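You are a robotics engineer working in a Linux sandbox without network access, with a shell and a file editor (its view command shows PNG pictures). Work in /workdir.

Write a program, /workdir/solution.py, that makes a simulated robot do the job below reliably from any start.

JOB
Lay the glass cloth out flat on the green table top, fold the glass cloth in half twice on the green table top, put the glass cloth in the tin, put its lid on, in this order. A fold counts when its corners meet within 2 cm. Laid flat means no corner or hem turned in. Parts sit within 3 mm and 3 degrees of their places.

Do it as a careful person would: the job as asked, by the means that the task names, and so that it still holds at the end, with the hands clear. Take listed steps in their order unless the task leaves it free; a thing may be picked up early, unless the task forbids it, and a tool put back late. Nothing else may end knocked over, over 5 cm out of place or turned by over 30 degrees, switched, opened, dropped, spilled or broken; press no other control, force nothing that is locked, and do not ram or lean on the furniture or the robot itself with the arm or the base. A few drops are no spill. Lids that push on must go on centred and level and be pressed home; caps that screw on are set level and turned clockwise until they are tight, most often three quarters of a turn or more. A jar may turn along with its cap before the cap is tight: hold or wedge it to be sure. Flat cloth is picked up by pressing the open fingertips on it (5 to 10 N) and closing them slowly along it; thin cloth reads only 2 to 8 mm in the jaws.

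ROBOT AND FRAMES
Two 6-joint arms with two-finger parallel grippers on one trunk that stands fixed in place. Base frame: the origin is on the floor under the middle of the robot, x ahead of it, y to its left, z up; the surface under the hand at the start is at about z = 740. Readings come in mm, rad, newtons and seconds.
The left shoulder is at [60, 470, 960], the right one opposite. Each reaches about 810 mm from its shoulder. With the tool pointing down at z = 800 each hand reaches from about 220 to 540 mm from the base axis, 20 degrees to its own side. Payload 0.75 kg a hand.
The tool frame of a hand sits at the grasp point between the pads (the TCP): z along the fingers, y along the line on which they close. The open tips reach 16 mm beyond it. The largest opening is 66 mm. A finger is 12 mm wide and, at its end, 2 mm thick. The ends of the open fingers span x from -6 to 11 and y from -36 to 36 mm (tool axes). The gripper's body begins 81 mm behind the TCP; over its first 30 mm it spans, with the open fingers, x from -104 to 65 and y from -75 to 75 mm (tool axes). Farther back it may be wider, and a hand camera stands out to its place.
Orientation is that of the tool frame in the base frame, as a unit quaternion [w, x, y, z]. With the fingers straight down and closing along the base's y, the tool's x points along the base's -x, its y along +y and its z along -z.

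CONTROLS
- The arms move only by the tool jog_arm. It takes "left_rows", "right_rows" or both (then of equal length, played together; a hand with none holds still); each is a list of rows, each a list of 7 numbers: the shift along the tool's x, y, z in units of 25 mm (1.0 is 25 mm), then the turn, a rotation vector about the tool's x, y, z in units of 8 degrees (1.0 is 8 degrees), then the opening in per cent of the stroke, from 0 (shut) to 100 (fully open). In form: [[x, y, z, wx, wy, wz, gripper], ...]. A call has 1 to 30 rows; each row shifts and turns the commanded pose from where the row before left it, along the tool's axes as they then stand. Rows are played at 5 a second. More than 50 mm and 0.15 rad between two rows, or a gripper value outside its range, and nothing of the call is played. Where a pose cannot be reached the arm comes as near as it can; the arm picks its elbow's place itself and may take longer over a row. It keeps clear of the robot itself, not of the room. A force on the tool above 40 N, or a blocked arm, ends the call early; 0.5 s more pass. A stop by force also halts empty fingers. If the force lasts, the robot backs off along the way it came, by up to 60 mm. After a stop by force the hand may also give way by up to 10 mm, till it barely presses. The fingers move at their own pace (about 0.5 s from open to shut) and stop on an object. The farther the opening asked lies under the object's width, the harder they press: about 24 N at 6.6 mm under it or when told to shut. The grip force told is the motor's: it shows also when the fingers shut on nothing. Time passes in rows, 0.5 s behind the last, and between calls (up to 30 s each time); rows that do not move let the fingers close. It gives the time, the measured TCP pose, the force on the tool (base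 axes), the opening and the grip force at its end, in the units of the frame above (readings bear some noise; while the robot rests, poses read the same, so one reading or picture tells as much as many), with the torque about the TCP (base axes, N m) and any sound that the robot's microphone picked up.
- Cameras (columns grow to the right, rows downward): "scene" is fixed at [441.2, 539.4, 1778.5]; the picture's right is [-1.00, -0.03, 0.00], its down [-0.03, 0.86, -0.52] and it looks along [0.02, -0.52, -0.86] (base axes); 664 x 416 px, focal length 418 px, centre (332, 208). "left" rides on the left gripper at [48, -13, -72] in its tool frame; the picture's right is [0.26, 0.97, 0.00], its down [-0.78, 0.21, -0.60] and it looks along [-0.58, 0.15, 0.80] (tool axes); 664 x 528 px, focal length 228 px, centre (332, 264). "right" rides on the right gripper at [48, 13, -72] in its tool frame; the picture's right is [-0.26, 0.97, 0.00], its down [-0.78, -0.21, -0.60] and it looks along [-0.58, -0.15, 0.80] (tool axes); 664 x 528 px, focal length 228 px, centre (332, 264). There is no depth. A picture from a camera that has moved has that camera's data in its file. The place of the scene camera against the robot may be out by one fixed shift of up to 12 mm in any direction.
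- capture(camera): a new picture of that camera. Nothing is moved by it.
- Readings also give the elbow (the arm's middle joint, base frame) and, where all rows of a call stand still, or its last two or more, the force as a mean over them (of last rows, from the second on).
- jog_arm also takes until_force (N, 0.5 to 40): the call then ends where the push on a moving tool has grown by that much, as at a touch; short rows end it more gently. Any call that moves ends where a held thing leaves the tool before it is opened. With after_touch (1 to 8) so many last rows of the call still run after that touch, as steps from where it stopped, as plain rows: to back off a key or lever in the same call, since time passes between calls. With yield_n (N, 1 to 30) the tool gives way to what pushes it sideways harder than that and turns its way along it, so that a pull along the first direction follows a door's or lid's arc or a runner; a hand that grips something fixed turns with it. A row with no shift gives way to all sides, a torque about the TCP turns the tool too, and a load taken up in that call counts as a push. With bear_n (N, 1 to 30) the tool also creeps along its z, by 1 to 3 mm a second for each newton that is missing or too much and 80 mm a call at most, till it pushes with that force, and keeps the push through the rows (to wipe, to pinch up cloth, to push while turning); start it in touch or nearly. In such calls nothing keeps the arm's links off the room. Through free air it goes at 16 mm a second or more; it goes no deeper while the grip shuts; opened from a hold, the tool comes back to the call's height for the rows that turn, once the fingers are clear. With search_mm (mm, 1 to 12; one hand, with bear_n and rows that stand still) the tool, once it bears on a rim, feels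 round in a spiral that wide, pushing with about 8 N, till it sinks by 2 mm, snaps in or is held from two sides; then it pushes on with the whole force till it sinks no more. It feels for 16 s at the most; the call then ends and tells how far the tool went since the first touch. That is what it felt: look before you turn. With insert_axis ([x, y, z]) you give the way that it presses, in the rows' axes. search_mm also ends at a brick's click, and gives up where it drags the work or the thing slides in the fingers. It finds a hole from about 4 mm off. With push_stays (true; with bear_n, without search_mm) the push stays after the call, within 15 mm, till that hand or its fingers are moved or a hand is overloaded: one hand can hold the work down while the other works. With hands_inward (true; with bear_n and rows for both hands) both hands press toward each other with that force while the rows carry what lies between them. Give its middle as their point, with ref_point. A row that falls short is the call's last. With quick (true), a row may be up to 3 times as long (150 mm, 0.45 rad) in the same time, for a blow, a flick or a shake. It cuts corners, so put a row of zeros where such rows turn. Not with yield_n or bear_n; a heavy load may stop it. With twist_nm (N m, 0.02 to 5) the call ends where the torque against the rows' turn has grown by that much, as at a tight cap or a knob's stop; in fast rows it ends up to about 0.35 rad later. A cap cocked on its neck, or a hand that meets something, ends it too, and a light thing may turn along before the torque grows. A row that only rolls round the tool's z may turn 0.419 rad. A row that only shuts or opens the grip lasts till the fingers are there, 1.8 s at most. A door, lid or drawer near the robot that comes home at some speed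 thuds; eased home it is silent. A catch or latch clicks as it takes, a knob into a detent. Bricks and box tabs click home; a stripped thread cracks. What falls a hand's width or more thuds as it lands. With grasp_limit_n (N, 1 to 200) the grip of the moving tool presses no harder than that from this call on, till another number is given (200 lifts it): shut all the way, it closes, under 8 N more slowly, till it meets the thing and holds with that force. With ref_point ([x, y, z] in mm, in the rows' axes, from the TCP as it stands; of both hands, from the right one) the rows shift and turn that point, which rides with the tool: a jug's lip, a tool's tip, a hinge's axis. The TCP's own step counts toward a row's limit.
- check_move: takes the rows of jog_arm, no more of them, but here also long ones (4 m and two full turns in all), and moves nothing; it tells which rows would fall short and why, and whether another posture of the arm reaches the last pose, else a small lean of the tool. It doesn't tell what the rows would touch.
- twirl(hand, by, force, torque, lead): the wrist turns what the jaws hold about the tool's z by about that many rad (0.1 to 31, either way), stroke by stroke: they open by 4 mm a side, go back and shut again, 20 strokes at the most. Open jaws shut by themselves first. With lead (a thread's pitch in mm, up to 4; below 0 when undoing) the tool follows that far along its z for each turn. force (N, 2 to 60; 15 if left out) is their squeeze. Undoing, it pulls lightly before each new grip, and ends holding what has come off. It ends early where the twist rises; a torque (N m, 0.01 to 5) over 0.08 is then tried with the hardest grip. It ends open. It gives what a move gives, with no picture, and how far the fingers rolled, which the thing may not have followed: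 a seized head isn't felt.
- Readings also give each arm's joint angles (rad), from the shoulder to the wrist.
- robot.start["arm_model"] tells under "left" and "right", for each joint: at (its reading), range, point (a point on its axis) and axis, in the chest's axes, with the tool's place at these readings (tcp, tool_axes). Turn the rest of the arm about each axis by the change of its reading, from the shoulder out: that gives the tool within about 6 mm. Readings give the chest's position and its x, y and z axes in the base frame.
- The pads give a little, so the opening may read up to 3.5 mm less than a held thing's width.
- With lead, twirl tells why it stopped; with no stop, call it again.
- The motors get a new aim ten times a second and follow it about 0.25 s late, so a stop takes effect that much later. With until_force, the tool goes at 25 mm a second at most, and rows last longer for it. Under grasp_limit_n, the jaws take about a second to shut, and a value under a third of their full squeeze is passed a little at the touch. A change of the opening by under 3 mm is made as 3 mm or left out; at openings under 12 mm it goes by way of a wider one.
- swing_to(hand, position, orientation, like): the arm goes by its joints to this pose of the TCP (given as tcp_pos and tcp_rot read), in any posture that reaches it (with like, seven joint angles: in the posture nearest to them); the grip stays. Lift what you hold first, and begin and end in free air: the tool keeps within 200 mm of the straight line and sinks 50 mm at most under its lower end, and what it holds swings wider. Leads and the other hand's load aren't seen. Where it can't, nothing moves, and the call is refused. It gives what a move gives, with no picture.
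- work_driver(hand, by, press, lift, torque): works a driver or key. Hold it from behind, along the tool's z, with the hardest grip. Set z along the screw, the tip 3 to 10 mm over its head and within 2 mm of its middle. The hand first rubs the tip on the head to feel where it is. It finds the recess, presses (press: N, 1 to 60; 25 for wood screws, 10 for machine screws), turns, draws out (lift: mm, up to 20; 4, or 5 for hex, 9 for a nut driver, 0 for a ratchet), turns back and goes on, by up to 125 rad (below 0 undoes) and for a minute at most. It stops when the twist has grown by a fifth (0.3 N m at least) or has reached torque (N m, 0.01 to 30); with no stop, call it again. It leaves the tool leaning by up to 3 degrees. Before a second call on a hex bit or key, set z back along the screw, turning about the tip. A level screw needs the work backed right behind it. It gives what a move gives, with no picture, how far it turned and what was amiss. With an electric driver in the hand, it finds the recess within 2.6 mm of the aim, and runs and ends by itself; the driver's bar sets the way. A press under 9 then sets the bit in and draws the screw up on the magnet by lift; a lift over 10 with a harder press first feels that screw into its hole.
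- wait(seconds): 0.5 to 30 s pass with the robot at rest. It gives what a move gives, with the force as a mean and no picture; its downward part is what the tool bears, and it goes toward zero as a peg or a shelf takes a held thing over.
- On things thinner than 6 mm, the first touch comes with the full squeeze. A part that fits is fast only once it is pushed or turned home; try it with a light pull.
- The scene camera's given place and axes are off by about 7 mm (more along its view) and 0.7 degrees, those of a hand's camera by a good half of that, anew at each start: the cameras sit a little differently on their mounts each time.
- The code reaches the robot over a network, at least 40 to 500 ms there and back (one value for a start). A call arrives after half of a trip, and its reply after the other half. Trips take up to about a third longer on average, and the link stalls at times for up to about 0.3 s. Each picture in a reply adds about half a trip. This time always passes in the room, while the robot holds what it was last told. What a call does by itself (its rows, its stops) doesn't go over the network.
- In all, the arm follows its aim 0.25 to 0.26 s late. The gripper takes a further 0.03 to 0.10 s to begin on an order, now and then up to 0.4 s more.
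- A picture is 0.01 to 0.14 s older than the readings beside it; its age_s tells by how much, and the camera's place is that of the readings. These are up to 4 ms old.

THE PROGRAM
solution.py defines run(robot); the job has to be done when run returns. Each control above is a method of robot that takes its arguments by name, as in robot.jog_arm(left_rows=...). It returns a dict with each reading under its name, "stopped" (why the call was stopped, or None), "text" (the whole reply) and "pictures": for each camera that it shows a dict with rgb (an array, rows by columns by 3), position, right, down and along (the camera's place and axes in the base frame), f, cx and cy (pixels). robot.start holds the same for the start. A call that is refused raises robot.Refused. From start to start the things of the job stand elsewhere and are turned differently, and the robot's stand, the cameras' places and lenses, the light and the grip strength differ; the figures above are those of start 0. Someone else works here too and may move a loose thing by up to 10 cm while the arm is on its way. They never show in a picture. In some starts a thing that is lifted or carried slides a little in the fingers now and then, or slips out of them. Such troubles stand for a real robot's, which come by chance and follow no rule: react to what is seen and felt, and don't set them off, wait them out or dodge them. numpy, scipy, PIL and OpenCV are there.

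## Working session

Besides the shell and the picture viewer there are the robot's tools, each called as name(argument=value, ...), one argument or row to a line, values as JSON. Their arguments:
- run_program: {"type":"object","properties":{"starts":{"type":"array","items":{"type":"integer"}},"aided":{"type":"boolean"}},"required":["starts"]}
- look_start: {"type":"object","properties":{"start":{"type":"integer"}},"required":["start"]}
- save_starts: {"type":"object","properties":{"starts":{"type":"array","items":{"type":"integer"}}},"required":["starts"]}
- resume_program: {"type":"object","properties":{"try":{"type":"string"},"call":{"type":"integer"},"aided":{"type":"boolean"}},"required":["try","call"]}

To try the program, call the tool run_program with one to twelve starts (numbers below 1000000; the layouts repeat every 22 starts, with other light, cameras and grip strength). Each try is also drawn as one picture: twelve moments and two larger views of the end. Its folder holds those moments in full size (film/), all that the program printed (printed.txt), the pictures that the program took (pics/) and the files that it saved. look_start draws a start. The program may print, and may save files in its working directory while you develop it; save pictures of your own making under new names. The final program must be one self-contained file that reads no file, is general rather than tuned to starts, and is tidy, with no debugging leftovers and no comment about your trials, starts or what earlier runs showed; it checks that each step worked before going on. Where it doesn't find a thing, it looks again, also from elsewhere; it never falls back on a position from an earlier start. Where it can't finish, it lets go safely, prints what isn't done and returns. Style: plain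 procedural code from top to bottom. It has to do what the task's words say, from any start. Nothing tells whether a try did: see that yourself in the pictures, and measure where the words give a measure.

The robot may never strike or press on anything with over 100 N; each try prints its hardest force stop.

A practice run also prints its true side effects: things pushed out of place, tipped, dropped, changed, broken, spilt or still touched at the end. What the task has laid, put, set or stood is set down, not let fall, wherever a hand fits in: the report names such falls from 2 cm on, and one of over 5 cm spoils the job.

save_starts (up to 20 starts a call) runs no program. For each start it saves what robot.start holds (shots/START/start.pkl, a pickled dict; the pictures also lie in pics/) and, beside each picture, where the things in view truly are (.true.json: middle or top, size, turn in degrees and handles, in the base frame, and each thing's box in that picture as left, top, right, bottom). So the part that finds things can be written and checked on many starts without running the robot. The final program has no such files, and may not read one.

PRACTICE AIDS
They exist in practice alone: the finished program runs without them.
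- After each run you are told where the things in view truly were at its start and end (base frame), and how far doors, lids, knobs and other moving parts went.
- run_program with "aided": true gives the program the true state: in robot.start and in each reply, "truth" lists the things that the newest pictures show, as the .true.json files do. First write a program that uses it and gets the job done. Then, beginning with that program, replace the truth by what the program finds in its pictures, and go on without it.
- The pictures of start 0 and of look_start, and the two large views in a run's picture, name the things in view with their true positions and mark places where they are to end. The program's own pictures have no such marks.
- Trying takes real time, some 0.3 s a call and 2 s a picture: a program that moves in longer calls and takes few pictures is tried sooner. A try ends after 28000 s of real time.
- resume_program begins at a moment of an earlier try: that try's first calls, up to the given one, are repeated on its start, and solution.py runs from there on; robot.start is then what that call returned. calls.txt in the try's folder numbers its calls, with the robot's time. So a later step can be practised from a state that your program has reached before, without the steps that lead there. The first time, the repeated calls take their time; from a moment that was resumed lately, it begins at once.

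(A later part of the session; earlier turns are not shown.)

```bash
cd /workdir && cat dev/parts/p5.py
```

```text
# ---------------------------------------------------------------- handling the cloth

NEAR_HEM = 245.0
PINCH = {"along": 13.0, "across": 9.0, "opening": 32.0, "release": 0}


def survey(centre=None):
    """Look at the whole cloth with both hands; returns its plan."""
    for attempt in range(4):
        if centre is None:
            if attempt:
                park(HANDS)
            view = table_view([snap("scene")], state["top"].mean(axis=0), 510, 3.0)
            if view["outline"] is None or view["area"] < 0.08 * CLOTH ** 2:
                continue
            centre = view["centre"]
        travel({hand: viewpoint(hand, at(centre + [0, SIDE[hand] * 125], TABLE), 370,
                                heading=-SIDE[hand] * 90, low=15) for hand in HANDS})
        view = table_view([snap(camera) for camera in HANDS + ("scene",)], centre, 330, 1.5)
        true_cloth("survey")  #D
        if view["outline"] is None or view["area"] < 0.12 * CLOTH ** 2:
            centre = None
        elif np.linalg.norm(view["centre"] - centre) > 70 and attempt < 3:
            centre = view["centre"]
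        else:
            return view
    raise Unfinished("the cloth is nowhere to be seen")


def corner_spot(corner, toward, care):
    """How to pinch a corner whose hem runs about toward that bearing.

    A spot tells the place on the outline, the bearing along which the fingers close,
    the way from the place to the fingertips and how much the bearing matters.
    """
    turn = 45 * np.sign(wrapped(toward - corner["inward"]))
    along, across = corner["inward"] + turn, corner["inward"] - turn
    return dict(corner, closing=along, care=care, opening=PINCH["opening"],
                inset=PINCH["along"] * direction(along) + PINCH["across"] * direction(across))


def as_hem(left, right):
    """Two corners as the ends of one hem: their spots by the hand that is to take each."""
    run = left["place"] - right["place"]
    care = 1.0 if np.linalg.norm(run) > 250 else 0.3
    return {"left": corner_spot(left, bearing(-run), care), "right": corner_spot(right, bearing(run), care)}


def plan_pinch(spots):
    """The tool axes with which the hands can pinch their spots together, or None."""
    tips = {hand: at(spot["place"] + spot["inset"], TABLE) for hand, spot in spots.items()}
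    ways = {hand: postures(hand, tips[hand], spot["closing"] + 90, lambda turn, tilt: (
        tilt ** 2 / 30 + 0.3 * abs(tilt) + spot["care"] * abs(wrapped(turn, 180))), 40, 10)
        for hand, spot in spots.items()}
    plan = keep_apart(tips, ways)
    return plan and plan[0]


def over(spot, axes):
    return at(spot["place"] + spot["inset"], TABLE + 75) - at(axes[:, 2], 0) * 60, axes, STROKE


def corner_below(hand, spot):
    """Find the corner of a spot again from close by. Returns the spot as seen, or None."""
    view = table_view([snap(hand)], spot["place"], 110, 0.7)
    costs = [(np.linalg.norm(c["place"] - spot["place"]) + 0.3 * c["angles"][:2].mean()
              + 0.3 * abs(wrapped(c["inward"] - spot["inward"])), k, c)
             for k, c in enumerate(corners_of(view, widest=160))
             if np.linalg.norm(c["place"] - spot["place"]) < 40
             and abs(wrapped(c["inward"] - spot["inward"])) < 60]
    draw("hover" + hand[0], view, [spot["place"]], [(c["place"], c["place"] + 20 * direction(c["inward"])) for _, _, c in sorted(costs)[:1]])  #D
    note("corner", hand, spot["place"], costs and min(costs)[2])  #D
    if costs:
        return dict(spot, place=min(costs)[2]["place"])
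    return edge_below(hand, spot, view)


def edge_below(hand, spot, view=None):
    """Find the edge at a spot again from close by. Returns the spot as seen, or None."""
    view = view or table_view([snap(hand)], spot["place"], 110, 0.7)
    if view["outline"] is None or not view["seen"].any():
        return None
    edge = view["outline"][view["seen"]]
    nearest = edge[np.argmin(np.linalg.norm(edge - spot["place"], axis=1))]
    draw("edge" + hand[0], view, [spot["place"], nearest])  #D
    note("edge", hand, spot["place"], nearest)  #D
    inward = direction(spot["inward"])
    if np.linalg.norm(nearest - spot["place"]) < 18:
        return dict(spot, place=spot["place"] + (nearest - spot["place"]) @ inward * inward)
    return None


def holds_cloth(hand):
    return 0.35 < grip_width(hand) < 14


def upward_force(hand):
    return state["readings"].get(hand + "_mean force", state["readings"][hand + "_force"])[2]


def press(places, force):
    """Lower the fingertips from just over the table until they push on it with that force."""
    free = {hand: upward_force(hand) for hand in places}
    spring = {hand: (np.linalg.norm(place - state["shoulder"][hand][:2]) / 430) ** 2
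              for hand, place in places.items()}
    depths = {hand: force * (0.25 + spring[hand]) - 2 for hand in places}
    for _ in range(4):
        move({hand: (at(places[hand], TABLE - depths[hand]), None, None) for hand in places},
             speed=50, rest=3)
        weak = [hand for hand in places if upward_force(hand) - free[hand] < force]
        note("pressed", {hand: (pose_of(hand)[0] - at(place, TABLE), upward_force(hand) - free[hand]) for hand, place in places.items()})  #D
        if not weak:
            break
        depths.update({hand: depths[hand] + 2 + 2 * spring[hand] for hand in weak})


def pinch(spots, axes):
    """Press the open fingertips on the cloth and close them.

    A first descent shows how far the arms trail; the second comes the same way and allows for it.
    """
    def descend(places, **options):
        follow({hand: [(at(place + 9 * direction(azimuth(hand, place) + 90), TABLE + 38),
                        axes[hand], spots[hand]["opening"]),
                       (at(place, TABLE + 20), None, None), (at(place, TABLE + 9), None, None)]
                for hand, place in places.items()}, speed=130, **options)

    aims = {hand: spot["place"] + spot["inset"] for hand, spot in spots.items()}
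    descend(aims)
    places = {hand: 2 * aim - pose_of(hand)[0][:2] for hand, aim in aims.items()}
    descend(places, rest=3)
    note("landing", {hand: pose_of(hand)[0] - at(aim, TABLE) for hand, aim in aims.items()})  #D
    press(places, 5.0)
    [snap(hand) for hand in aims if PRESS_PICS]  #D
    set_grip(spots, 0)
    [snap(hand) for hand in aims if PRESS_PICS]  #D
    move({hand: (at(place, TABLE + 12), None, None) for hand, place in places.items()}, speed=60)


def take(spots, look):
    """Look closely at spots and pinch them. Returns whether all are held."""
    axes = plan_pinch(spots)
    if not axes or not travel({hand: over(spots[hand], axes[hand]) for hand in spots}, height=865.0):
        return False
    spots = {hand: look(hand, spot) for hand, spot in spots.items()}
    if not all(spots.values()):
        return False
    if not all(within_reach(hand, at(spot["place"] + spot["inset"], TABLE), axes[hand])
               for hand, spot in spots.items()):
        axes = plan_pinch(spots)
        if not axes:
            return False
    pinch(spots, axes)
    for _ in range(2):
        empty = [hand for hand in spots if not holds_cloth(hand)]
        if not empty:
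            break
        note("EMPTY", empty)  #D
        move({hand: over(spots[hand], axes[hand]) for hand in empty})
        for hand in empty:
            spot = look(hand, spots[hand]) or spots[hand]
            spots[hand] = dict(spot, opening=spot["opening"] + 12,
                               inset=spot["inset"] + 5 * direction(spot["inward"]))
        pinch({hand: spots[hand] for hand in empty}, axes)
    if all(holds_cloth(hand) for hand in spots):
        return True
    let_go(spots)
    return False


def let_go(hands):
    """Open the fingers just over the table and draw them up out of the cloth."""
    tips = {hand: aim_of(hand)[0][:2] for hand in hands}
    if len(hands) == 2 and PINCH["release"] == 1:
        move({hand: (at(tips[hand], TABLE + 6), None, None) for hand in hands}, speed=100, rest=3)
        press(tips, 3.0)
        set_grip(hands, 50)
    elif len(hands) == 2 and PINCH["release"] == 2:
        move({hand: (at(tips[hand], TABLE + 3), None, None) for hand in hands}, speed=100)
        set_grip(hands, 24)
        move({hand: (at(tips[hand] + 38 * unit(tips[hand] - tips[OTHER[hand]]), TABLE + 8), None, None) for hand in hands}, speed=70)
    else:
        move({hand: (at(tips[hand], TABLE + 3), None, None) for hand in hands}, speed=100)
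        set_grip(hands, 34)
    move({hand: (at(aim_of(hand)[0], TABLE + 90), None, None) for hand in hands}, speed=150)


def plan_carry(stations, start=None):
    """Paths through stations (tips by hand) that twist the held cloth least, and their cost.

    Stations out of reach are left out; the cost is then endless.
    """
    poses = dict(start or {hand: aim_of(hand) for hand in stations[0]})
    paths, total = {hand: [] for hand in poses}, 0.0
    grip = {hand: bearing(-axes[:, 0]) for hand, (_, axes) in poses.items()}

    def run_of(tips):
        return bearing(tips["left"] - tips["right"]) if len(tips) == 2 else 0.0

    first_run = run_of({hand: tip for hand, (tip, _) in poses.items()})
    for tips in stations:
        ways = {}
        for hand, (_, axes) in poses.items():
            wanted = grip[hand] + run_of(tips) - first_run
            turned = wrapped(bearing(-axes[:, 0]) - wanted)
            tilted = np.degrees(np.arcsin(-axes[2, 0]))
            ways[hand] = postures(hand, tips[hand], wanted, lambda turn, tilt: (
                0.45 * abs(tilt) + 0.5 * abs(turn) + 0.4 * np.hypot(turn - turned, tilt - tilted)), 76)
        plan = keep_apart(tips, ways)
        total += plan[1] if plan else np.inf
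        if plan:
            for hand in poses:
                poses[hand] = tips[hand], plan[0][hand]
                paths[hand].append((*poses[hand], None))
    return paths, total


def carry(stations, speed):
    """Take the held cloth through stations. Returns whether it is still held."""
    paths, _ = plan_carry(stations)
    if all(paths.values()):
        follow(paths, speed)
    return all(holds_cloth(hand) for hand in paths)


def dragging(ends, back, drop):
    """Stations on which cloth that hangs down by drop is dragged out from ends + back to ends."""
    return [{hand: at(end[:2] + share * np.asarray(back), TABLE + 6 + rise * drop)
             for hand, end in ends.items()} for share, rise in
            ((1.0, 1.11), (0.98, 1.02), (0.75, 0.82), (0.5, 0.55), (0.25, 0.24), (0.1, 0.07), (0.03, 0.01), (0, 0))]


def abreast(x, z, span):
    """Tips for both hands holding a hem crosswise, z over the table."""
    return {hand: np.array([x, state["middle"] + SIDE[hand] * span / 2, TABLE + z]) for hand in HANDS}


def hands_apart():
    return np.linalg.norm(pose_of("left")[0] - pose_of("right")[0])


# ---------------------------------------------------------------- laying it flat

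def flatness_faults(view):
    """What keeps the cloth from counting as flat; empty if nothing does."""
    corners = sorted(corners_of(view, widest=125), key=lambda corner: corner["index"])
    if len(corners) != 4:
        return "%d corners show" % len(corners)
    outline, faults = view["outline"], set()
    for corner, following in zip(corners, corners[1:] + corners[:1]):
        hem = following["place"] - corner["place"]
        stretch = np.roll(outline, -corner["index"], axis=0)
        stretch = stretch[:(following["index"] - corner["index"]) % len(outline)]
        bulge = (stretch - corner["place"]) @ unit([hem[1], -hem[0]])
        note("hem", corner["place"], np.linalg.norm(hem), bulge.min(), bulge.max(), corner["angles"])  #D
        if abs(np.linalg.norm(hem) - CLOTH) > 20 or np.abs(bulge).max() > 12:
            faults.add("a hem is short or bent")
        if corner["angles"][1] > 104:
            faults.add("a corner is blunt")
    return ", ".join(faults)


def bluntness(corner):
    return np.maximum(corner["angles"] - 95, 0).mean()


def likely_hems(view, luck, hung):
    """The pairs of corners that most likely end one hem, the best first.

    In a heap the corners nearest the robot lie free. After the cloth has been laid,
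    the corners that hung down (far: 1, near: -1) are cleaner than those that were held.
    """
    corners, around = corners_of(view), len(view["outline"])
    heaped = view["area"] < 0.45 * CLOTH ** 2
    for corner in corners:
        ahead = corner["place"][0] - view["centre"][0]
        corner["doubt"] = luck() + (0.5 * bluntness(corner) + 0.4 * ahead if heaped else
                                    bluntness(corner) - 0.025 * ahead * hung)
    options = []
    for left in corners:
        for right in corners:
            gap = left["place"] - right["place"]
            apart = abs(wrapped(left["index"] - right["index"], around)) / around
            askew = abs(wrapped(bearing(gap) - 90))
            if 60 < np.linalg.norm(gap) < CLOTH + 25 and askew < 115:
                options.append((left["doubt"] + right["doubt"] + 0.2 * askew
                                + 200 * max(abs(apart - 0.23) - 0.05, 0), as_hem(left, right)))
    options.sort(key=lambda option: option[0])
    note("options", [(o[0], o[1]["left"]["place"], o[1]["right"]["place"]) for o in options[:3]])  #D
    draw("survey", view, [c["place"] for c in corners], [(o[1]["left"]["place"], o[1]["right"]["place"]) for o in options[:1]])  #D
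    return [hem for _, hem in options[:5]]


def length_of(hem):
    return np.linalg.norm(hem["left"]["place"] - hem["right"]["place"])


def pull_corner(pulls):
    """Do the cheapest of the pulls (cost, corner, where to) that a hand can."""
    for _, corner, end in sorted(pulls, key=lambda pull: pull[0]):
        if (end[0] < NEAR_HEM + 25 or square_distance(end, state["tin"]) < TIN_HALF + 35
                or square_distance(end, state["lid"]) < LID_HALF + 25):
            continue
        spot = dict(corner, closing=corner["inward"] + 90, care=0.3, opening=44.0,
                    inset=22 * direction(corner["inward"]))
        for hand in sorted(HANDS, key=lambda hand: -SIDE[hand] * (corner["place"][1] + end[1])):
            axes, stations = plan_pinch({hand: spot}), [{hand: at(end, TABLE + 20)}]
            if axes and plan_carry(stations, {hand: over(spot, axes[hand])[:2]})[1] < np.inf:
                note("pull", hand, corner["place"], end)  #D
                park([OTHER[hand]])
                if take({hand: spot}, corner_below):
                    carry([{hand: aim_of(hand)[0] + 35 * UP}] + stations, 120)
                    let_go([hand])
                return
    raise Unfinished("the cloth is out of reach")


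def part_corners(view, hem):
    """Draw one end of a hem away from the other, so that there is room for both hands."""
    pulls = []
    for hand, corner in hem.items():
        for angle in range(0, 360, 20):
            for length in (90, 130):
                end = corner["place"] + length * direction(angle)
                gain = (np.linalg.norm(end - hem[OTHER[hand]]["place"])
                        + 0.3 * np.linalg.norm(end - view["centre"]))
                remote = np.linalg.norm(end - [330.0, state["middle"] / 2])
                pulls.append((bluntness(corner) - gain + 0.3 * remote, corner, end))
    pull_corner(pulls)


def fetch_cloth(view, luck):
    """Draw the cloth by one corner toward where both hands reach it."""
    way = np.array([410.0, state["middle"] / 2]) - view["centre"]
    way = way if np.linalg.norm(way) > 40 else 90 * direction(180 + 10 * luck())
    pull_corner([(0.3 * bluntness(corner) - (corner["place"] - view["centre"]) @ unit(way) + luck(),
                  corner, np.maximum(corner["place"] + way + 25 * unit(way), [NEAR_HEM + 30, -np.inf]))
                 for corner in corners_of(view, widest=165)])


def stretch_hem():
    """Lift the cloth clear of the table and part the hands until its hem is just taut."""
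    tips = {hand: aim_of(hand)[0] for hand in HANDS}
    span = min(hands_apart() - 12, CLOTH - 75)
    middle = (tips["left"] + tips["right"]) / 2
    lifted = {hand: middle + span / 2 * unit(tips[hand] - middle) + 80 * UP for hand in HANDS}
    held = carry([lifted, abreast(440, 200, span), abreast(440, 400, span)], 220)
    while held and span < CLOTH + 50:
        span += 24 if span < CLOTH - 90 else 12
        held = carry([abreast(440, 400, span)], 120)
        note("span", span, hands_apart(), span - hands_apart())  #D
        if span - hands_apart() > 14:
            return hands_apart() + 2
    return span


def lay_out(span, inward, short):
    """Drag the hanging cloth onto the table, toward the robot or away from it, and let go.

    Laid short, its far hem ends up nearer the robot. Returns about where its centre lies.
    """
    near = NEAR_HEM + PINCH["across"]
    if inward:
        runs = [(x, near) for x in range(520 if short else 700, 400, -20)]
    else:
        runs = [(near - 10, x) for x in range(615, 400, -15)]
    for start, end in runs:
        stations = dragging(abreast(end, 0, span), [start - end, 0], CLOTH)
        if plan_carry([stations[0], stations[-1]])[1] < 260:
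            break
    note("lay", start, end)  #D
    carry(stations[:1], 200)
    true_cloth("hang", True)  #D
    carry(stations[1:], 200)
    let_go(HANDS)
    return np.array([end + (1 if inward else -1) * min(abs(start - end), CLOTH) / 2, state["middle"]])


def lay_flat():
    """Hang the cloth by a hem and drag it out, until it lies flat. Returns its plan."""
    generator = np.random.default_rng(0)
    centre, hung = None, 0
    for attempt in range(FLAT_TRIES):
        def luck():
            return generator.normal(0, 0.5 * attempt)

        view = survey(centre)
        faults = flatness_faults(view)
        note("ROUND", attempt, "area", view["area"] / CLOTH ** 2, faults)  #D
        faults = round_hook(attempt, faults)  #D
        if not faults:
            draw("flat", view)  #D
            return view
        hems, centre = likely_hems(view, luck, hung), view["centre"]
        hem = next((hem for hem in hems if plan_pinch(hem)), None)
        spread = view["area"] > 0.6 * CLOTH ** 2
        if hems and length_of(hems[0]) < 150 and abs(centre[1] - state["middle"] / 2) < 170:
            part_corners(view, hems[0])
        elif hem is None or not spread and hem is not hems[0]:
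            fetch_cloth(view, luck)
            centre, hung = None, 0
        elif take(hem, corner_below):
            run = hem["left"]["place"] - hem["right"]["place"]
            inward = not spread or (centre - hem["right"]["place"]) @ [run[1], -run[0]] > 0
            span = stretch_hem()
            if not all(holds_cloth(hand) for hand in HANDS):  #D
                note("SLIPPED")  #D
            centre, hung = lay_out(span, inward, hem is not hems[0]), 1 if inward else -1
    raise Unfinished("the cloth does not come to lie flat")
```

```bash
cd /workdir && cat dev/parts/p6.py dev/parts/p9.py dev/x4.py dev/dbg.py
```

```text
# ---------------------------------------------------------------- folding

FOLD = {"scoop": True}


def four_corners(view):
    """The corners of a rectangle of cloth: near left, near right, far right, far left."""
    outline = view["outline"]
    return np.array([outline[np.argmax(outline @ way)] for way in ([-1, 1], [-1, -1], [1, -1], [1, 1])])


def edge_spot(first, second, scoop):
    """How to pinch the middle of an edge that runs counter-clockwise from first to second."""
    inward = bearing(second - first) + 90
    return {"place": (first + second) / 2, "inward": inward, "care": 1.0,
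            "closing": inward if scoop else inward + 90, "opening": 40.0 if scoop else 44.0,
            "inset": 12 * direction(inward)}


def fold_along(spots, ends, way):
    """Lift the cloth by both ends of its middle line and drag it out, doubled, that way."""
    if not take(spots, edge_below):
        return False
    tips = {hand: pose_of(hand)[0] for hand in HANDS}
    middle, run = (tips["left"] + tips["right"]) / 2, unit(tips["left"] - tips["right"])
    span = hands_apart() - (14 if spots["left"]["closing"] == spots["left"]["inward"] else 0)
    lifted = [{hand: at(middle + SIDE[hand] * span / 2 * run, TABLE + z) for hand in HANDS} for z in (40, 120, 205)]
    centre, line = ends
    stations = dragging({hand: centre + SIDE[hand] * span / 2 * direction(line) for hand in HANDS},
                        -(CLOTH / 2 + 40) * direction(way), CLOTH / 2 + 5)
    carry(lifted + stations[:1], 120)
    true_cloth("fold hang", True)  #D
    [snap(hand) for hand in HANDS]  #D
    held = carry(stations[1:], 140)
    let_go(HANDS)
    return held


def first_fold(view):
    near_left, near_right, far_right, far_left = four_corners(view)
    spots = {"left": edge_spot(far_left, near_left, FOLD["scoop"]), "right": edge_spot(near_right, far_right, FOLD["scoop"])}
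    return fold_along(spots, (np.array([NEAR_HEM + 22, state["middle"]]), 90), 180)


def second_fold(view):
    near_left, near_right, far_right, far_left = four_corners(view)
    near, far = edge_spot(near_left, near_right, True), edge_spot(far_right, far_left, True)
    y = max(85.0, solid("tin", state["tin"])[:, 1].max() + CLOTH / 2 + 70)
    y = min(y, solid("lid", state["lid"])[:, 1].min() - 35)
    for spots, line in (({"left": far, "right": near}, 0), ({"left": near, "right": far}, 180)):
        if plan_pinch(spots):
            return fold_along(spots, (np.array([NEAR_HEM + 95, y]), line), 90)
    return False


# ---------------------------------------------------------------- the job

def begin(robot):
    start = robot.start
    state.clear()
    state.update({"robot": robot, "readings": start, "sightings": [], "table colour": {},
                  "offsets": {camera: np.zeros(6) for camera in ("scene",) + HANDS},
                  "mount": {hand: np.zeros(3) for hand in HANDS},
                  "mounts seen": {hand: [] for hand in HANDS}})
    state["shoulder"] = {hand: np.add(start["chest position"], start["arm_model"][hand]["point"][1])
                         for hand in HANDS}
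    state["aim"] = {hand: read_pose(hand) for hand in HANDS}
    state["opening"] = {hand: 100.0 for hand in HANDS}
    for hand in HANDS:
        prepare(hand, start["pictures"][hand])

FLAT_TRIES=8; PRESS_PICS=True
V=[(13,9,32,0),(13,9,32,2),(24,10,40,1),(10,9,40,2),(8,9,30,0),(13,9,32,1)]
def round_hook(attempt,faults):
    PINCH.update(zip(('along','across','opening','release'),V[(start_no()+attempt//2)%len(V)])); note('VAR',PINCH)
    return faults or ('again' if attempt<4 else '')
def held_closeups(tag):
    true_cloth(tag,True)
    for h in HANDS: closeup(tag+h[0],h,_D['rel'][h])
_lg=let_go
def let_go(hands):
    _D['rel']={h:pose_of(h)[0][:2] for h in hands}; _lg(hands)
    if len(hands)==2:
        move({h:(None,None,STROKE) for h in hands}); held_closeups('rel')
def run(robot):
    begin(robot)
    FOLD['scoop']=start_no()%2==0
    try:
        make_room()
        dump_state('room')
        try: view=lay_flat()
        except Unfinished as e:
            note('UNFINISHED',e); view=survey(); draw('last',view)
        dump_state('flat'); PINCH['release']=0
        if view['area']>.9*CLOTH**2:
            note('FOLD1',FOLD,first_fold(view))
            view=survey(np.array([NEAR_HEM+CLOTH/4+15,state['middle']])); draw('fold1',view,four_corners(view)); dump_state('fold1')
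            note('FOLD2',second_fold(view))
            view=survey(); draw('fold2',view,four_corners(view))
    except Unfinished as e:
        note('UNFINISHED',e)
    dump_state('end')

# ---- debugging only
import pickle as _pk, time as _tm, os as _os
_D={'caps':[],'t0':_tm.time(),'truth':{},'log':None}
def _fmt(x):
    if isinstance(x,np.ndarray): return '['+' '.join(_fmt(v) for v in x)+']'
    if isinstance(x,(float,np.floating)): return '%.1f'%x if abs(x)>=3 else '%.2f'%x
    if isinstance(x,(list,tuple)): return '('+' '.join(_fmt(v) for v in x)+')'
    if isinstance(x,dict): return ' '.join('%s=%s'%(k,_fmt(v)) for k,v in x.items())
    return str(x)
def note(*a):
    if _D['log'] is None: _D['log']=open(_os.environ.get('DLOG','log.txt'),'a')
    _D['log'].write('%5.1f '%state.get('readings',{}).get('time',0)+' '.join(_fmt(x) for x in a)+'\n'); _D['log'].flush()
def trace(hands):
    r=state['readings']; _D['calls']=_D.get('calls',0)+1
    for h in hands:
        p,R=pose_of(h); a=aim_of(h)[0]
        note('  .',h[0],p,'lag',p-a,'hd %.0f tl %.0f'%(bearing(-R[:,0]),np.degrees(np.arcsin(-R[2,0]))),'F',np.array(r[h+'_force']),'g',r[h+'_grip_width'],'w%.0f'%(_tm.time()-_D['t0']))
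def record(camera,reply):
    for t in reply.get('truth') or []:
        if 'centre' in t: _D['truth'][t['name']]=t
    _D['caps'].append(dict(cam=camera,truth=reply.get('truth'),read={k:v for k,v in state['readings'].items() if k not in('pictures','text','truth','arm_model')},pic={k:v for k,v in reply['pictures'][camera].items() if k!='rgb'},
       cal=dict(offsets={k:v.copy() for k,v in state['offsets'].items()},mount=dict(state['mount']),tin=state.get('tin'),top=state.get('top'))))
    _pk.dump(_D['caps'],open('caps.pkl','wb'))
def true_cloth(tag,fresh=False):
    if fresh: record('scene',state['robot'].capture(camera='scene'))
    c=_D['truth'].get('glass cloth')
    if c: note('TRUE',tag,'open',c['lies_open'],'top',c['top_z'],np.array(c['own_corners']).astype(int).tolist())
    return c and np.array(c['own_corners'])
def true_thing(name):
    t=_D['truth'].get(name)
    if t: note('TRUE',name,t['centre'],t['yaw'],'tilt',t['tilt'])
def draw(tag,view,marks=(),lines=()):
    im=view['rgb'].copy(); im[~view['known']]//=2
    def px(p): return tuple(int(round(v)) for v in ((np.array(p[:2])-view['origin'])/view['cell']))
    if view.get('outline') is not None:
        for p in view['outline']: 
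            u=px(p)
            if 0<=u[1]<im.shape[0] and 0<=u[0]<im.shape[1]: im[u[1],u[0]]=(255,255,0)
    for m in marks: cv2.circle(im,px(m),3,(255,0,255),1)
    for a,b in lines: cv2.line(im,px(a),px(b),(0,0,255),1)
    c=_D['truth'].get('glass cloth')
    im=cv2.resize(im,(330,330),interpolation=cv2.INTER_AREA if im.shape[0]>330 else cv2.INTER_LINEAR); k=330/view['rgb'].shape[0]
    im=np.ascontiguousarray(im.transpose(1,0,2)[::-1,::-1])
    if c:
        for i,p in enumerate(c['own_corners']):
            u=px(p); u=(int(330-u[1]*k),int(330-u[0]*k)); cv2.drawMarker(im,u,(0,0,0),cv2.MARKER_CROSS,7); cv2.putText(im,str(i),(u[0]+3,u[1]-3),0,.4,(0,0,0))
    _D['n']=_D.get('n',0)+1
    cv2.imwrite('%s%03d_%s.png'%(_os.environ.get('DPRE','d'),_D['n'],tag),im[...,::-1])
def dump_state(tag):
    _pk.dump({k:v for k,v in state.items() if k not in('robot','sightings','readings')},open('state_%s.pkl'%tag,'wb')); note('STATE',tag)
def start_no():
    return int(_os.getcwd().split('start')[-1].split('_')[0])
def resume(robot,path):
    state.clear(); state.update(_pk.load(open(path,'rb'))); state.update(robot=robot,readings=robot.start,sightings=[])
    state['aim']={h:read_pose(h) for h in HANDS}
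    state['opening']={h:(0. if grip_width(h)<14 else min(100.,grip_width(h)/.65)) for h in HANDS}
def variant(name):
    for k in range(999):
        try: _os.makedirs('/workdir/cnt/%s_%d'%(name,k)); note('VARIANT',k); return k
        except FileExistsError: pass
def closeup(tag,hand,place,half=70):
    draw(tag,table_view([snap(hand)],np.array(place[:2],float),half,0.5))
```

```bash
cd /workdir && cat dev/parts/p2.py dev/parts/p3.py dev/parts/p4.py
```

```text
# ---------------------------------------------------------------- pictures

def colour_classes(shot):
    """Sort the pixels into green table, blue tinware and white or red cloth."""
    smooth = cv2.GaussianBlur(shot["rgb"].astype(np.float32), (0, 0), 0.7)
    log = np.log(smooth + 6)
    green = log[..., 1] - (log[..., 0] + log[..., 2]) / 2
    blue = log[..., 2] - log[..., 0]
    table = (green > 0.14) & (smooth[..., 1] > 70)
    if shot["camera"] not in state["table colour"] or table.mean() > 0.2:
        state["table colour"][shot["camera"]] = [
            np.median(channel[table]) for channel in (green, blue, smooth[..., 1])]
    green0, blue0, light = state["table colour"][shot["camera"]]
    shot["smooth"], shot["light"] = smooth, light
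    shot["green"] = (green > green0 - 0.11) & (smooth[..., 1] > 0.2 * light)
    shot["blue"] = ~shot["green"] & (blue > blue0 + 0.14) & (smooth[..., 2] > 0.12 * light)
    shot["white"] = ~shot["green"] & (blue < blue0 + 0.06) & (smooth.max(axis=2) > 0.55 * light)


def prepare(camera, picture):
    shot = {"camera": camera, "rgb": picture["rgb"], "f": picture["f"],
            "centre": np.array([picture["cx"], picture["cy"]], float),
            "position": np.array(picture["position"], float),
            "axes": np.array([picture[k] for k in ("right", "down", "along")], float).T}
    colour_classes(shot)
    if camera in HANDS:
        shot["tcp"], shot["tool"] = read_pose(camera)
        shot["lines"] = joint_lines(camera, shot["tcp"], shot["tool"])
        if grip_width(camera) > 60:
            measure_mount(shot)
    return shot


def snap(camera):
    reply = state["robot"].capture(camera=camera)
    record(camera, reply)  #D
    return prepare(camera, reply["pictures"][camera])


def camera_pose(shot):
    """The calibrated place and axes of the camera that took the picture."""
    camera = shot["camera"]
    offsets = state["offsets"][camera]
    if camera == "scene":
        turn = cv2.Rodrigues(np.radians(offsets[3:]))[0]
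        return shot["position"] + offsets[:3], turn @ shot["axes"]
    turn, shift = misalignment(shot["lines"], offsets)
    position = shot["position"] + shot["tool"] @ state["mount"][camera]
    return turn @ position + shift, turn @ shot["axes"]


def project(shot, points, camera=None):
    position, axes = camera or camera_pose(shot)
    seen = (points - position) @ axes
    return seen[..., :2] / np.maximum(seen[..., 2:], 1.0) * shot["f"] + shot["centre"]


def on_plane(shot, pixels, z):
    """Where the rays through these pixels meet the level plane at height z."""
    position, axes = camera_pose(shot)
    flat = (np.atleast_2d(pixels) - shot["centre"]) / shot["f"]
    rays = np.c_[flat, np.ones(len(flat))] @ axes.T
    return position[:2] + rays[:, :2] * (z - position[2]) / np.minimum(rays[:, 2:], -0.05)


def measure_mount(shot):
    """Learn how the camera sits on its hand from the open fingertips in the picture."""
    hand = shot["camera"]
    half = grip_width(hand) / 2 + 0.5
    tips = shot["tcp"] + np.array([[8.6, half, 16.7], [8.6, -half, 16.7]]) @ shot["tool"].T

    def seen_with(mount):
        return project(shot, tips, (shot["position"] + shot["tool"] @ mount, shot["axes"]))

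    nominal, found = seen_with(np.zeros(3)), []
    for pixel, opposite in zip(nominal, nominal[::-1]):
        left, top = (pixel - 32).astype(int)
        window = shot["smooth"][top:top + 65, left:left + 65].max(axis=2)
        dark, bright = np.percentile(window, [6, 65])
        if dark > 0.6 * bright:
            return
        rows, cols = np.nonzero(largest_blob(window < (dark + bright) / 2))
        end = np.argmax(0.6 * np.sign(opposite[0] - pixel[0]) * cols - rows)
        if min(cols[end], rows[end], 64 - cols[end]) < 3:
            return
        found.append([left + cols[end] + 0.5, top + rows[end] + 0.5])
    fit = least_squares(lambda mount: (seen_with(mount) - found).ravel(), np.zeros(3))
    if np.abs(fit.fun).max() < 2 and np.linalg.norm(fit.x) < 14:
        state["mounts seen"][hand].append(fit.x)
        state["mount"][hand] = np.median(state["mounts seen"][hand], axis=0)


def largest_blob(mask):
    count, labels, stats, _ = cv2.connectedComponentsWithStats(mask.astype(np.uint8))
    return labels == 1 + np.argmax(stats[1:, 4]) if count > 1 else mask


def outlines(mask):
    found, _ = cv2.findContours(mask.astype(np.uint8), cv2.RETR_EXTERNAL, cv2.CHAIN_APPROX_NONE)
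    return sorted((c[:, 0] for c in found), key=cv2.contourArea, reverse=True)


def viewpoint(hand, target, distance, heading=None, low=0):
    """A pose from which the hand's camera sees the target clear of the fingers."""
    headings = [azimuth(hand, target)] if heading is None else [heading, azimuth(hand, target)]
    for heading in headings:
        for tilt in range(low, 66, 3):
            axes = tool_axes(heading, tilt)
            lens = target - distance * axes @ unit([-0.085, 0.0, 1.0])
            tip = lens + axes @ (TIP - [48.0, 0.0, -72.0])
            if within_reach(hand, tip, axes):
                return tip, axes, STROKE
    raise Unfinished("a place is too far off to look at")


# ---------------------------------------------------------------- tin and lid

def solid(kind, place, lift=0.0):
    """Corners of the tin or of the lid's plate, standing at place (x, y, yaw)."""
    if kind == "tin":
        quarter, levels = [(TIN_HALF - 4.5, TIN_HALF), (TIN_HALF, TIN_HALF - 4.5)], (TABLE, TIN_RIM)
    else:
        quarter, levels = [(LID_HALF, LID_HALF)], (LID_PLATE - 2, LID_PLATE + 0.5)
    corners = np.array([[sx * x, sy * y, z + lift] for x, y in quarter
                        for sx in (1, -1) for sy in (1, -1) for z in levels])
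    return corners @ about_z(place[2]).T + at(place, 0)


def hull_distance(corners, pixels):
    """Signed distance of each pixel from the convex outline of the corners."""
    hull = corners[cv2.convexHull(corners.astype(np.float32), returnPoints=False)[:, 0]]
    sides = np.roll(hull, -1, axis=0) - hull
    normals = np.c_[sides[:, 1], -sides[:, 0]] / np.linalg.norm(sides, axis=1)[:, None]
    return (pixels @ normals.T - (normals * hull).sum(axis=1)).max(axis=1)


def blue_edge(shot, outline):
    """The parts of a blue blob's outline that border on the table, to a fraction of a pixel."""
    along = np.roll(outline, -4, axis=0) - np.roll(outline, 4, axis=0)
    normals = np.c_[-along[:, 1], along[:, 0]] / (np.linalg.norm(along, axis=1)[:, None] + 1e-9)
    probes = outline[:, None] + np.arange(-3, 4.1, 0.5)[:, None] * normals[:, None]
    rows, cols = probes[..., 1], probes[..., 0]
    blueness = shot["smooth"][..., 2] - shot["smooth"][..., 1]
    profile = map_coordinates(blueness, [rows, cols], order=1, mode="nearest")
    inner, outer = profile[:, :2].mean(axis=1), profile[:, -2:].mean(axis=1)
    on_table = map_coordinates(shot["green"].astype(np.uint8), [rows[:, -1], cols[:, -1]], order=0)
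    share = np.clip((profile - outer[:, None]) / (inner - outer + 1e-6)[:, None], 0, 1)
    edge = outline + (share.sum(axis=1) * 0.5 - 3.25)[:, None] * normals + 0.5
    return edge[(on_table > 0) & (inner - outer > 15)]


def shows_knob(shot, place):
    """Whether there is something dark where the knob of a lid at this place would be."""
    def brightness(radius, heights):
        probes = np.array([at(place[:2] + radius * direction(angle), z)
                           for angle in range(0, 360, 30) for z in heights])
        return map_coordinates(shot["smooth"][..., 2], project(shot, probes).T[::-1] - 0.5, order=1)

    note("knob", shot["camera"], place, np.percentile(brightness(6, (756, 764, 772)), 30) / np.median(brightness(45, [751])))  #D
    return np.percentile(brightness(6, (756, 764, 772)), 30) < 0.8 * np.median(brightness(45, [751]))


def find(shot, kind, near=None):
    """Fit the tin or the lid to the picture. Returns (place, edge pixels) or None."""
    top = TIN_RIM if kind == "tin" else LID_PLATE
    blobs = [c for c in outlines(shot["blue"]) if cv2.contourArea(c) > 150]
    edges = np.vstack([np.zeros((0, 2))] + [blue_edge(shot, c) for c in blobs])
    best = None
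    for blob in blobs[:4]:
        spread = on_plane(shot, blob, top).astype(np.float32)
        middle, size, yaw = cv2.minAreaRect(spread)
        starts = [np.array([*middle, yaw])] if 120 < max(size) < 400 else []
        if near is not None and np.median(square_distance(spread, near)) < 170:
            starts.append(np.array(near, float))
        for place in starts:
            for reach in (190, 165):
                edge = edges[square_distance(on_plane(shot, edges, top), place) < reach]
                if len(edge) < 60:
                    break
                edge = edge[::len(edge) // 150 + 1]
                fit = least_squares(lambda p: hull_distance(project(shot, solid(kind, p)), edge),
                                    place, loss="soft_l1", f_scale=0.5)
                place = fit.x
            else:
                scale = np.linalg.norm(camera_pose(shot)[0] - at(place, top)) / shot["f"]
                misfit = np.percentile(np.abs(fit.fun), 70) * scale
                local = (on_plane(shot, edge, top) - place[:2]) @ about_z(place[2])[:2, :2]
                sure = 0.1 < np.mean(np.abs(local[:, 0]) > np.abs(local[:, 1])) < 0.9
                if near is None:
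                    likely = shows_knob(shot, place) == (kind == "lid")
                else:
                    likely = np.linalg.norm(place[:2] - near[:2]) < 150
                if sure and likely and misfit < 18 and (best is None or misfit < best[0]):
                    best = (misfit, place, edge[np.abs(fit.fun) * scale < 3 * misfit + 3])
    note("find", shot["camera"], kind, best and best[:2], best and len(best[2]))  #D
    return best and best[1:]


def calibrate():
    """Fit the scene camera's pose and the joints' offsets to all sightings of tin and lid.

    A sighting is a thing at rest with its edges in pictures from several cameras.
    """
    sightings, cameras = state["sightings"], ("scene",) + HANDS
    spread = np.array([7, 7, 8, 0.45, 0.45, 0.45] + [1.5, 0.6, 0.6, 3.5, 2.5, 4.0] * 2)
    working = {}
    for hand in HANDS:
        tcp = at(state["shoulder"][hand][:2] + 500 * direction(-SIDE[hand] * 40), TABLE + 20)
        working[hand] = tcp, joint_lines(hand, tcp, tool_axes(0))

    def misfits(values):
        state["offsets"].update(zip(cameras, values[:18].reshape(3, 6)))
        terms = [0.3 * values[:18] / spread]
        for hand, (tcp, lines) in working.items():
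            turn, shift = misalignment(lines, state["offsets"][hand])
            terms.append(0.3 * (turn @ tcp + shift - tcp) / 4.0)
        for sighting, place in zip(sightings, values[18:].reshape(-1, 3)):
            sighting["place"] = place
            for shot, edge in sighting["views"]:
                error = hull_distance(project(shot, solid(sighting["kind"], place)), edge)
                terms.append(error / (1 + error ** 2) ** 0.25 * np.sqrt(25 / len(edge)))
        return np.concatenate(terms)

    first = np.concatenate([state["offsets"][c] for c in cameras] + [s["place"] for s in sightings])
    fit = least_squares(misfits, first, max_nfev=25)
    misfits(fit.x)
    note("calibrated", state["offsets"], state["mount"], [s["place"] for s in sightings], fit.cost)  #D


def find_table(shot):
    """The green top's extent: least and greatest x and y."""
    green = cv2.morphologyEx(shot["green"].astype(np.uint8), cv2.MORPH_OPEN, np.ones((5, 5)))
    rim = on_plane(shot, outlines(green)[0] + 0.5, TABLE)
    return np.percentile(rim, [3, 97], axis=0)


# ---------------------------------------------------------------- seeing the cloth

def table_view(shots, centre, half, cell, z=TABLE + 2):
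    """A plan of the table about centre, each cell from the picture that sees it best.

    It holds the cloth's outline in steps of 1 mm, counter-clockwise, and for each
    point of it whether bare table is seen beside it.
    """
    steps = np.arange(-half, half + cell / 2, cell)
    grid = np.dstack(np.meshgrid(centre[0] + steps, centre[1] + steps, [z]))
    best, share = np.zeros((2,) + grid.shape[:2])
    picture = np.zeros(grid.shape, np.uint8)  #D
    for shot in shots:
        pixels = (project(shot, grid) - 0.5).astype(np.float32)
        tinware = cv2.morphologyEx(shot["blue"].astype(np.uint8), cv2.MORPH_OPEN, np.ones((7, 7)))
        masks = shot["white"], shot["green"] | (tinware > 0)
        known = cv2.morphologyEx((masks[0] | masks[1]).astype(np.uint8), cv2.MORPH_OPEN, np.ones((3, 3)))
        white, green = (cv2.remap((mask * known).astype(np.float32), pixels, None, cv2.INTER_LINEAR)
                        for mask in masks)
        ray = camera_pose(shot)[0] - grid
        merit = (white + green > 0.8) * ray[..., 2] ** 2 / np.linalg.norm(ray, axis=2) ** 3
        picture[(merit > best) | (best == 0)] = cv2.remap(shot["rgb"], pixels, None, cv2.INTER_LINEAR)[(merit > best) | (best == 0)]  #D
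        share = np.where(merit > best, white / (white + green + 1e-6), share)
        best = np.maximum(best, merit)
    on_top = np.all((grid[..., :2] > state["top"][0] - 3) & (grid[..., :2] < state["top"][1] + 3), axis=2)
    view = {"origin": grid[0, 0, :2], "cell": cell, "known": (best > 0) & on_top, "outline": None}
    view["rgb"] = picture  #D
    cloth = (view["known"] & (share > 0.5)).astype(np.uint8)
    bare = (view["known"] & (share <= 0.5)).astype(np.uint8)
    size = 2 * int(1 + 4 / cell) + 1
    cloth = cv2.morphologyEx(cloth, cv2.MORPH_CLOSE, np.ones((size, size))) & (1 - bare)
    blobs = outlines(cloth)
    if not blobs or cv2.contourArea(blobs[0]) * cell ** 2 < 400:
        return view
    ring = blobs[0][::-1]
    seen = cv2.dilate(bare, np.ones((size + 4, size + 4)))[ring[:, 1], ring[:, 0]]
    ring = gaussian_filter1d(view["origin"] + cell * ring, 0.8, axis=0, mode="wrap")
    arc = np.r_[0, np.cumsum(np.linalg.norm(np.diff(ring, axis=0), axis=1))]
    even = np.arange(0.0, arc[-1])
    view["outline"] = np.c_[np.interp(even, arc, ring[:, 0]), np.interp(even, arc, ring[:, 1])]
    view["seen"] = np.interp(even, arc, seen) > 0.5
    moments = cv2.moments(view["outline"].astype(np.float32))
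    view["area"] = moments["m00"]
    view["centre"] = np.array([moments["m10"], moments["m01"]]) / moments["m00"]
    return view


def opening_angles(outline, span):
    """The inner angle at each point of an outline, between the points span mm either side."""
    ahead = np.roll(outline, -span, axis=0) - outline
    behind = np.roll(outline, span, axis=0) - outline
    angles = (bearing(behind.T) - bearing(ahead.T)) % 360
    return angles, bearing(ahead.T) + angles / 2


def corners_of(view, widest=150):
    """The pointed places of the cloth's outline."""
    outline = view["outline"]
    if outline is None:
        return []
    fine, _ = opening_angles(outline, 14)
    middle, inward = opening_angles(outline, 30)
    coarse, _ = opening_angles(outline, 60)
    pointed = (fine + middle) / 2
    corners = []
    for index in np.argsort(pointed):
        if pointed[index] > widest:
            break
        around = np.arange(index - 22, index + 23) % len(outline)
        if pointed[index] <= pointed[around].min() and view["seen"][around[10:-10]].mean() > 0.8:
            corners.append({"place": outline[index], "inward": inward[index], "index": index,
                            "angles": np.array([fine[index], middle[index], coarse[index]])})
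    return corners


# ---------------------------------------------------------------- the lid

def locate(kind):
    """The rough place of the tin or lid: from the scene camera, else from the hands."""
    found = find(snap("scene"), kind)
    if not found:
        park(HANDS)
        found = find(snap("scene"), kind)
    for hand in HANDS:
        for y in (350, 150, -50):
            if not found:
                park([OTHER[hand]])
                travel({hand: viewpoint(hand, np.array([450.0, SIDE[hand] * y, TABLE]), 480)})
                found = find(snap(hand), kind)
    if not found:
        raise Unfinished("the %s is nowhere to be seen" % kind)
    return found[0]


def sight(kind, place, cameras):
    """Measure a thing with several cameras at once and calibrate them against it.

    Returns its place, or None if the first camera does not see it.
    """
    views = []
    for camera in cameras:
        shot = snap(camera)
        found = find(shot, kind, place)
        if found:
            views.append((shot, found[1]))
            place = found[0] if camera == cameras[0] else place
        elif camera == cameras[0]:
            return None
    state["sightings"].append({"kind": kind, "place": place, "views": views})
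    calibrate()
    true_thing("tin" if kind == "tin" else "tin lid")  #D
    return state["sightings"][-1]["place"]


def measure_lid(hand, place):
    """Look at the lid from above with one hand and from the side with the other."""
    for _ in range(3):
        target = at(place, LID_PLATE)
        travel({hand: viewpoint(hand, target, 400),
                OTHER[hand]: viewpoint(OTHER[hand], target, 560, low=39)})
        seen = sight("lid", place, (hand, OTHER[hand], "scene"))
        if seen is not None:
            return seen
        place = locate("lid")
    raise Unfinished("the lid cannot be measured")


def measure_tin(place):
    for _ in range(3):
        travel({"right": viewpoint("right", at(place, TIN_RIM), 380)})
        seen = sight("tin", place, ("right",))
        if seen is not None and np.linalg.norm(seen[:2] - place[:2]) < 45:
            state["tin"] = seen
            return
        place = locate("tin") if seen is None else seen
    raise Unfinished("the tin cannot be measured")


def holds_knob(hand):
    return abs(grip_width(hand) - KNOB_WIDTH) < 4.5


def take_knob(hand, place):
    """Grip the lid by its knob. Returns where the lid lay."""
    for _ in range(5):
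        heading = azimuth(hand, place)
        tilt = least_tilt(hand, at(place, KNOB_TOP), heading, margin=12)
        if tilt is None:
            raise Unfinished("the lid is out of reach")
        axes = tool_axes(heading, tilt)
        travel({hand: (at(place, KNOB_TOP + 75), axes, STROKE)})
        found = find(snap(hand), "lid", place)
        true_thing("tin lid")  #D
        if not found or np.linalg.norm(found[0][:2] - place[:2]) > 25:
            place = found[0] if found else locate("lid")
            continue
        place = found[0]
        tip = at(place, KNOB_TOP - 9) + 8 * axes[:, 2]
        move({hand: (tip + 8 * UP, axes, STROKE)}, speed=150)
        home_in({hand: tip}, tolerance=2.0)
        set_grip([hand], 0)
        if holds_knob(hand):
            return place
        set_grip([hand], STROKE)
        move({hand: (tip + 90 * UP, axes, STROKE)})
    raise Unfinished("the lid's knob cannot be gripped")


def lid_carried_to(hand, place, goals):
    """The hand's pose that puts the gripped lid on the first goal (x, y, yaw) within reach."""
    tip, axes = pose_of(hand)
    axes = aim_of(hand)[1]
    for goal in goals:
        turns = wrapped(goal[2] - place[2], 90) + np.array([0, -90, 90])
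        wanted = azimuth(hand, goal) - bearing(-axes[:, 0])
        for turn in sorted(turns, key=lambda t: abs(wrapped(t - wanted))):
            end = at(goal, 0) + about_z(turn) @ (tip - at(place, 0)), about_z(turn) @ axes
            if within_reach(hand, *end) and within_reach(hand, end[0] + 30 * UP, end[1]):
                return end
    raise Unfinished("there is no place for the lid within reach")


def shift_lid(hand, place, goals):
    """Move the lid over the table to one of the goals, low enough not to fall."""
    for _ in range(4):
        place = take_knob(hand, place)
        tip, axes = lid_carried_to(hand, place, goals)
        follow({hand: [(aim_of(hand)[0] + 28 * UP, None, None), (tip + 24 * UP, axes, None)]}, speed=150)
        carried = holds_knob(hand)
        if carried:
            move({hand: (tip - 7 * UP, axes, None)}, speed=60)
        set_grip([hand], STROKE)
        move({hand: (tip + 95 * UP, axes, STROKE)})
        found = find(snap(hand), "lid", at(tip, goals[0][2]))
        true_thing("tin lid")  #D
        place = found[0] if found else locate("lid")
        if np.linalg.norm(place[:2] - tip[:2]) < 25 and abs(wrapped(place[2] - goals[0][2], 90)) < 12:
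            return place
    raise Unfinished("the lid cannot be moved")


def make_room():
    """Find the things, choose where the cloth is to lie and put the lid aside."""
    park(HANDS)
    lid, tin = locate("lid"), locate("tin")
    lid = measure_lid("left", lid)
    measure_tin(tin)
    state["top"] = find_table(snap("scene"))
    side = state["top"][1, 1] - LID_HALF - 6
    nearest = solid("tin", state["tin"])[:, 1].max() + CLOTH / 2 + 28
    state["middle"] = max(nearest, min(0.0, side - LID_HALF - CLOTH / 2 - 42))
    note("top", state["top"], "middle", state["middle"])  #D
    if solid("lid", lid)[:, 1].min() < state["middle"] + CLOTH / 2 + 60:
        y = min(side, state["middle"] + CLOTH / 2 + LID_HALF + 90)
        lid = shift_lid("left", lid, [np.array([x, y, 0.0]) for x in (450, 490, 410, 530, 570)])
    state["lid"] = lid
```

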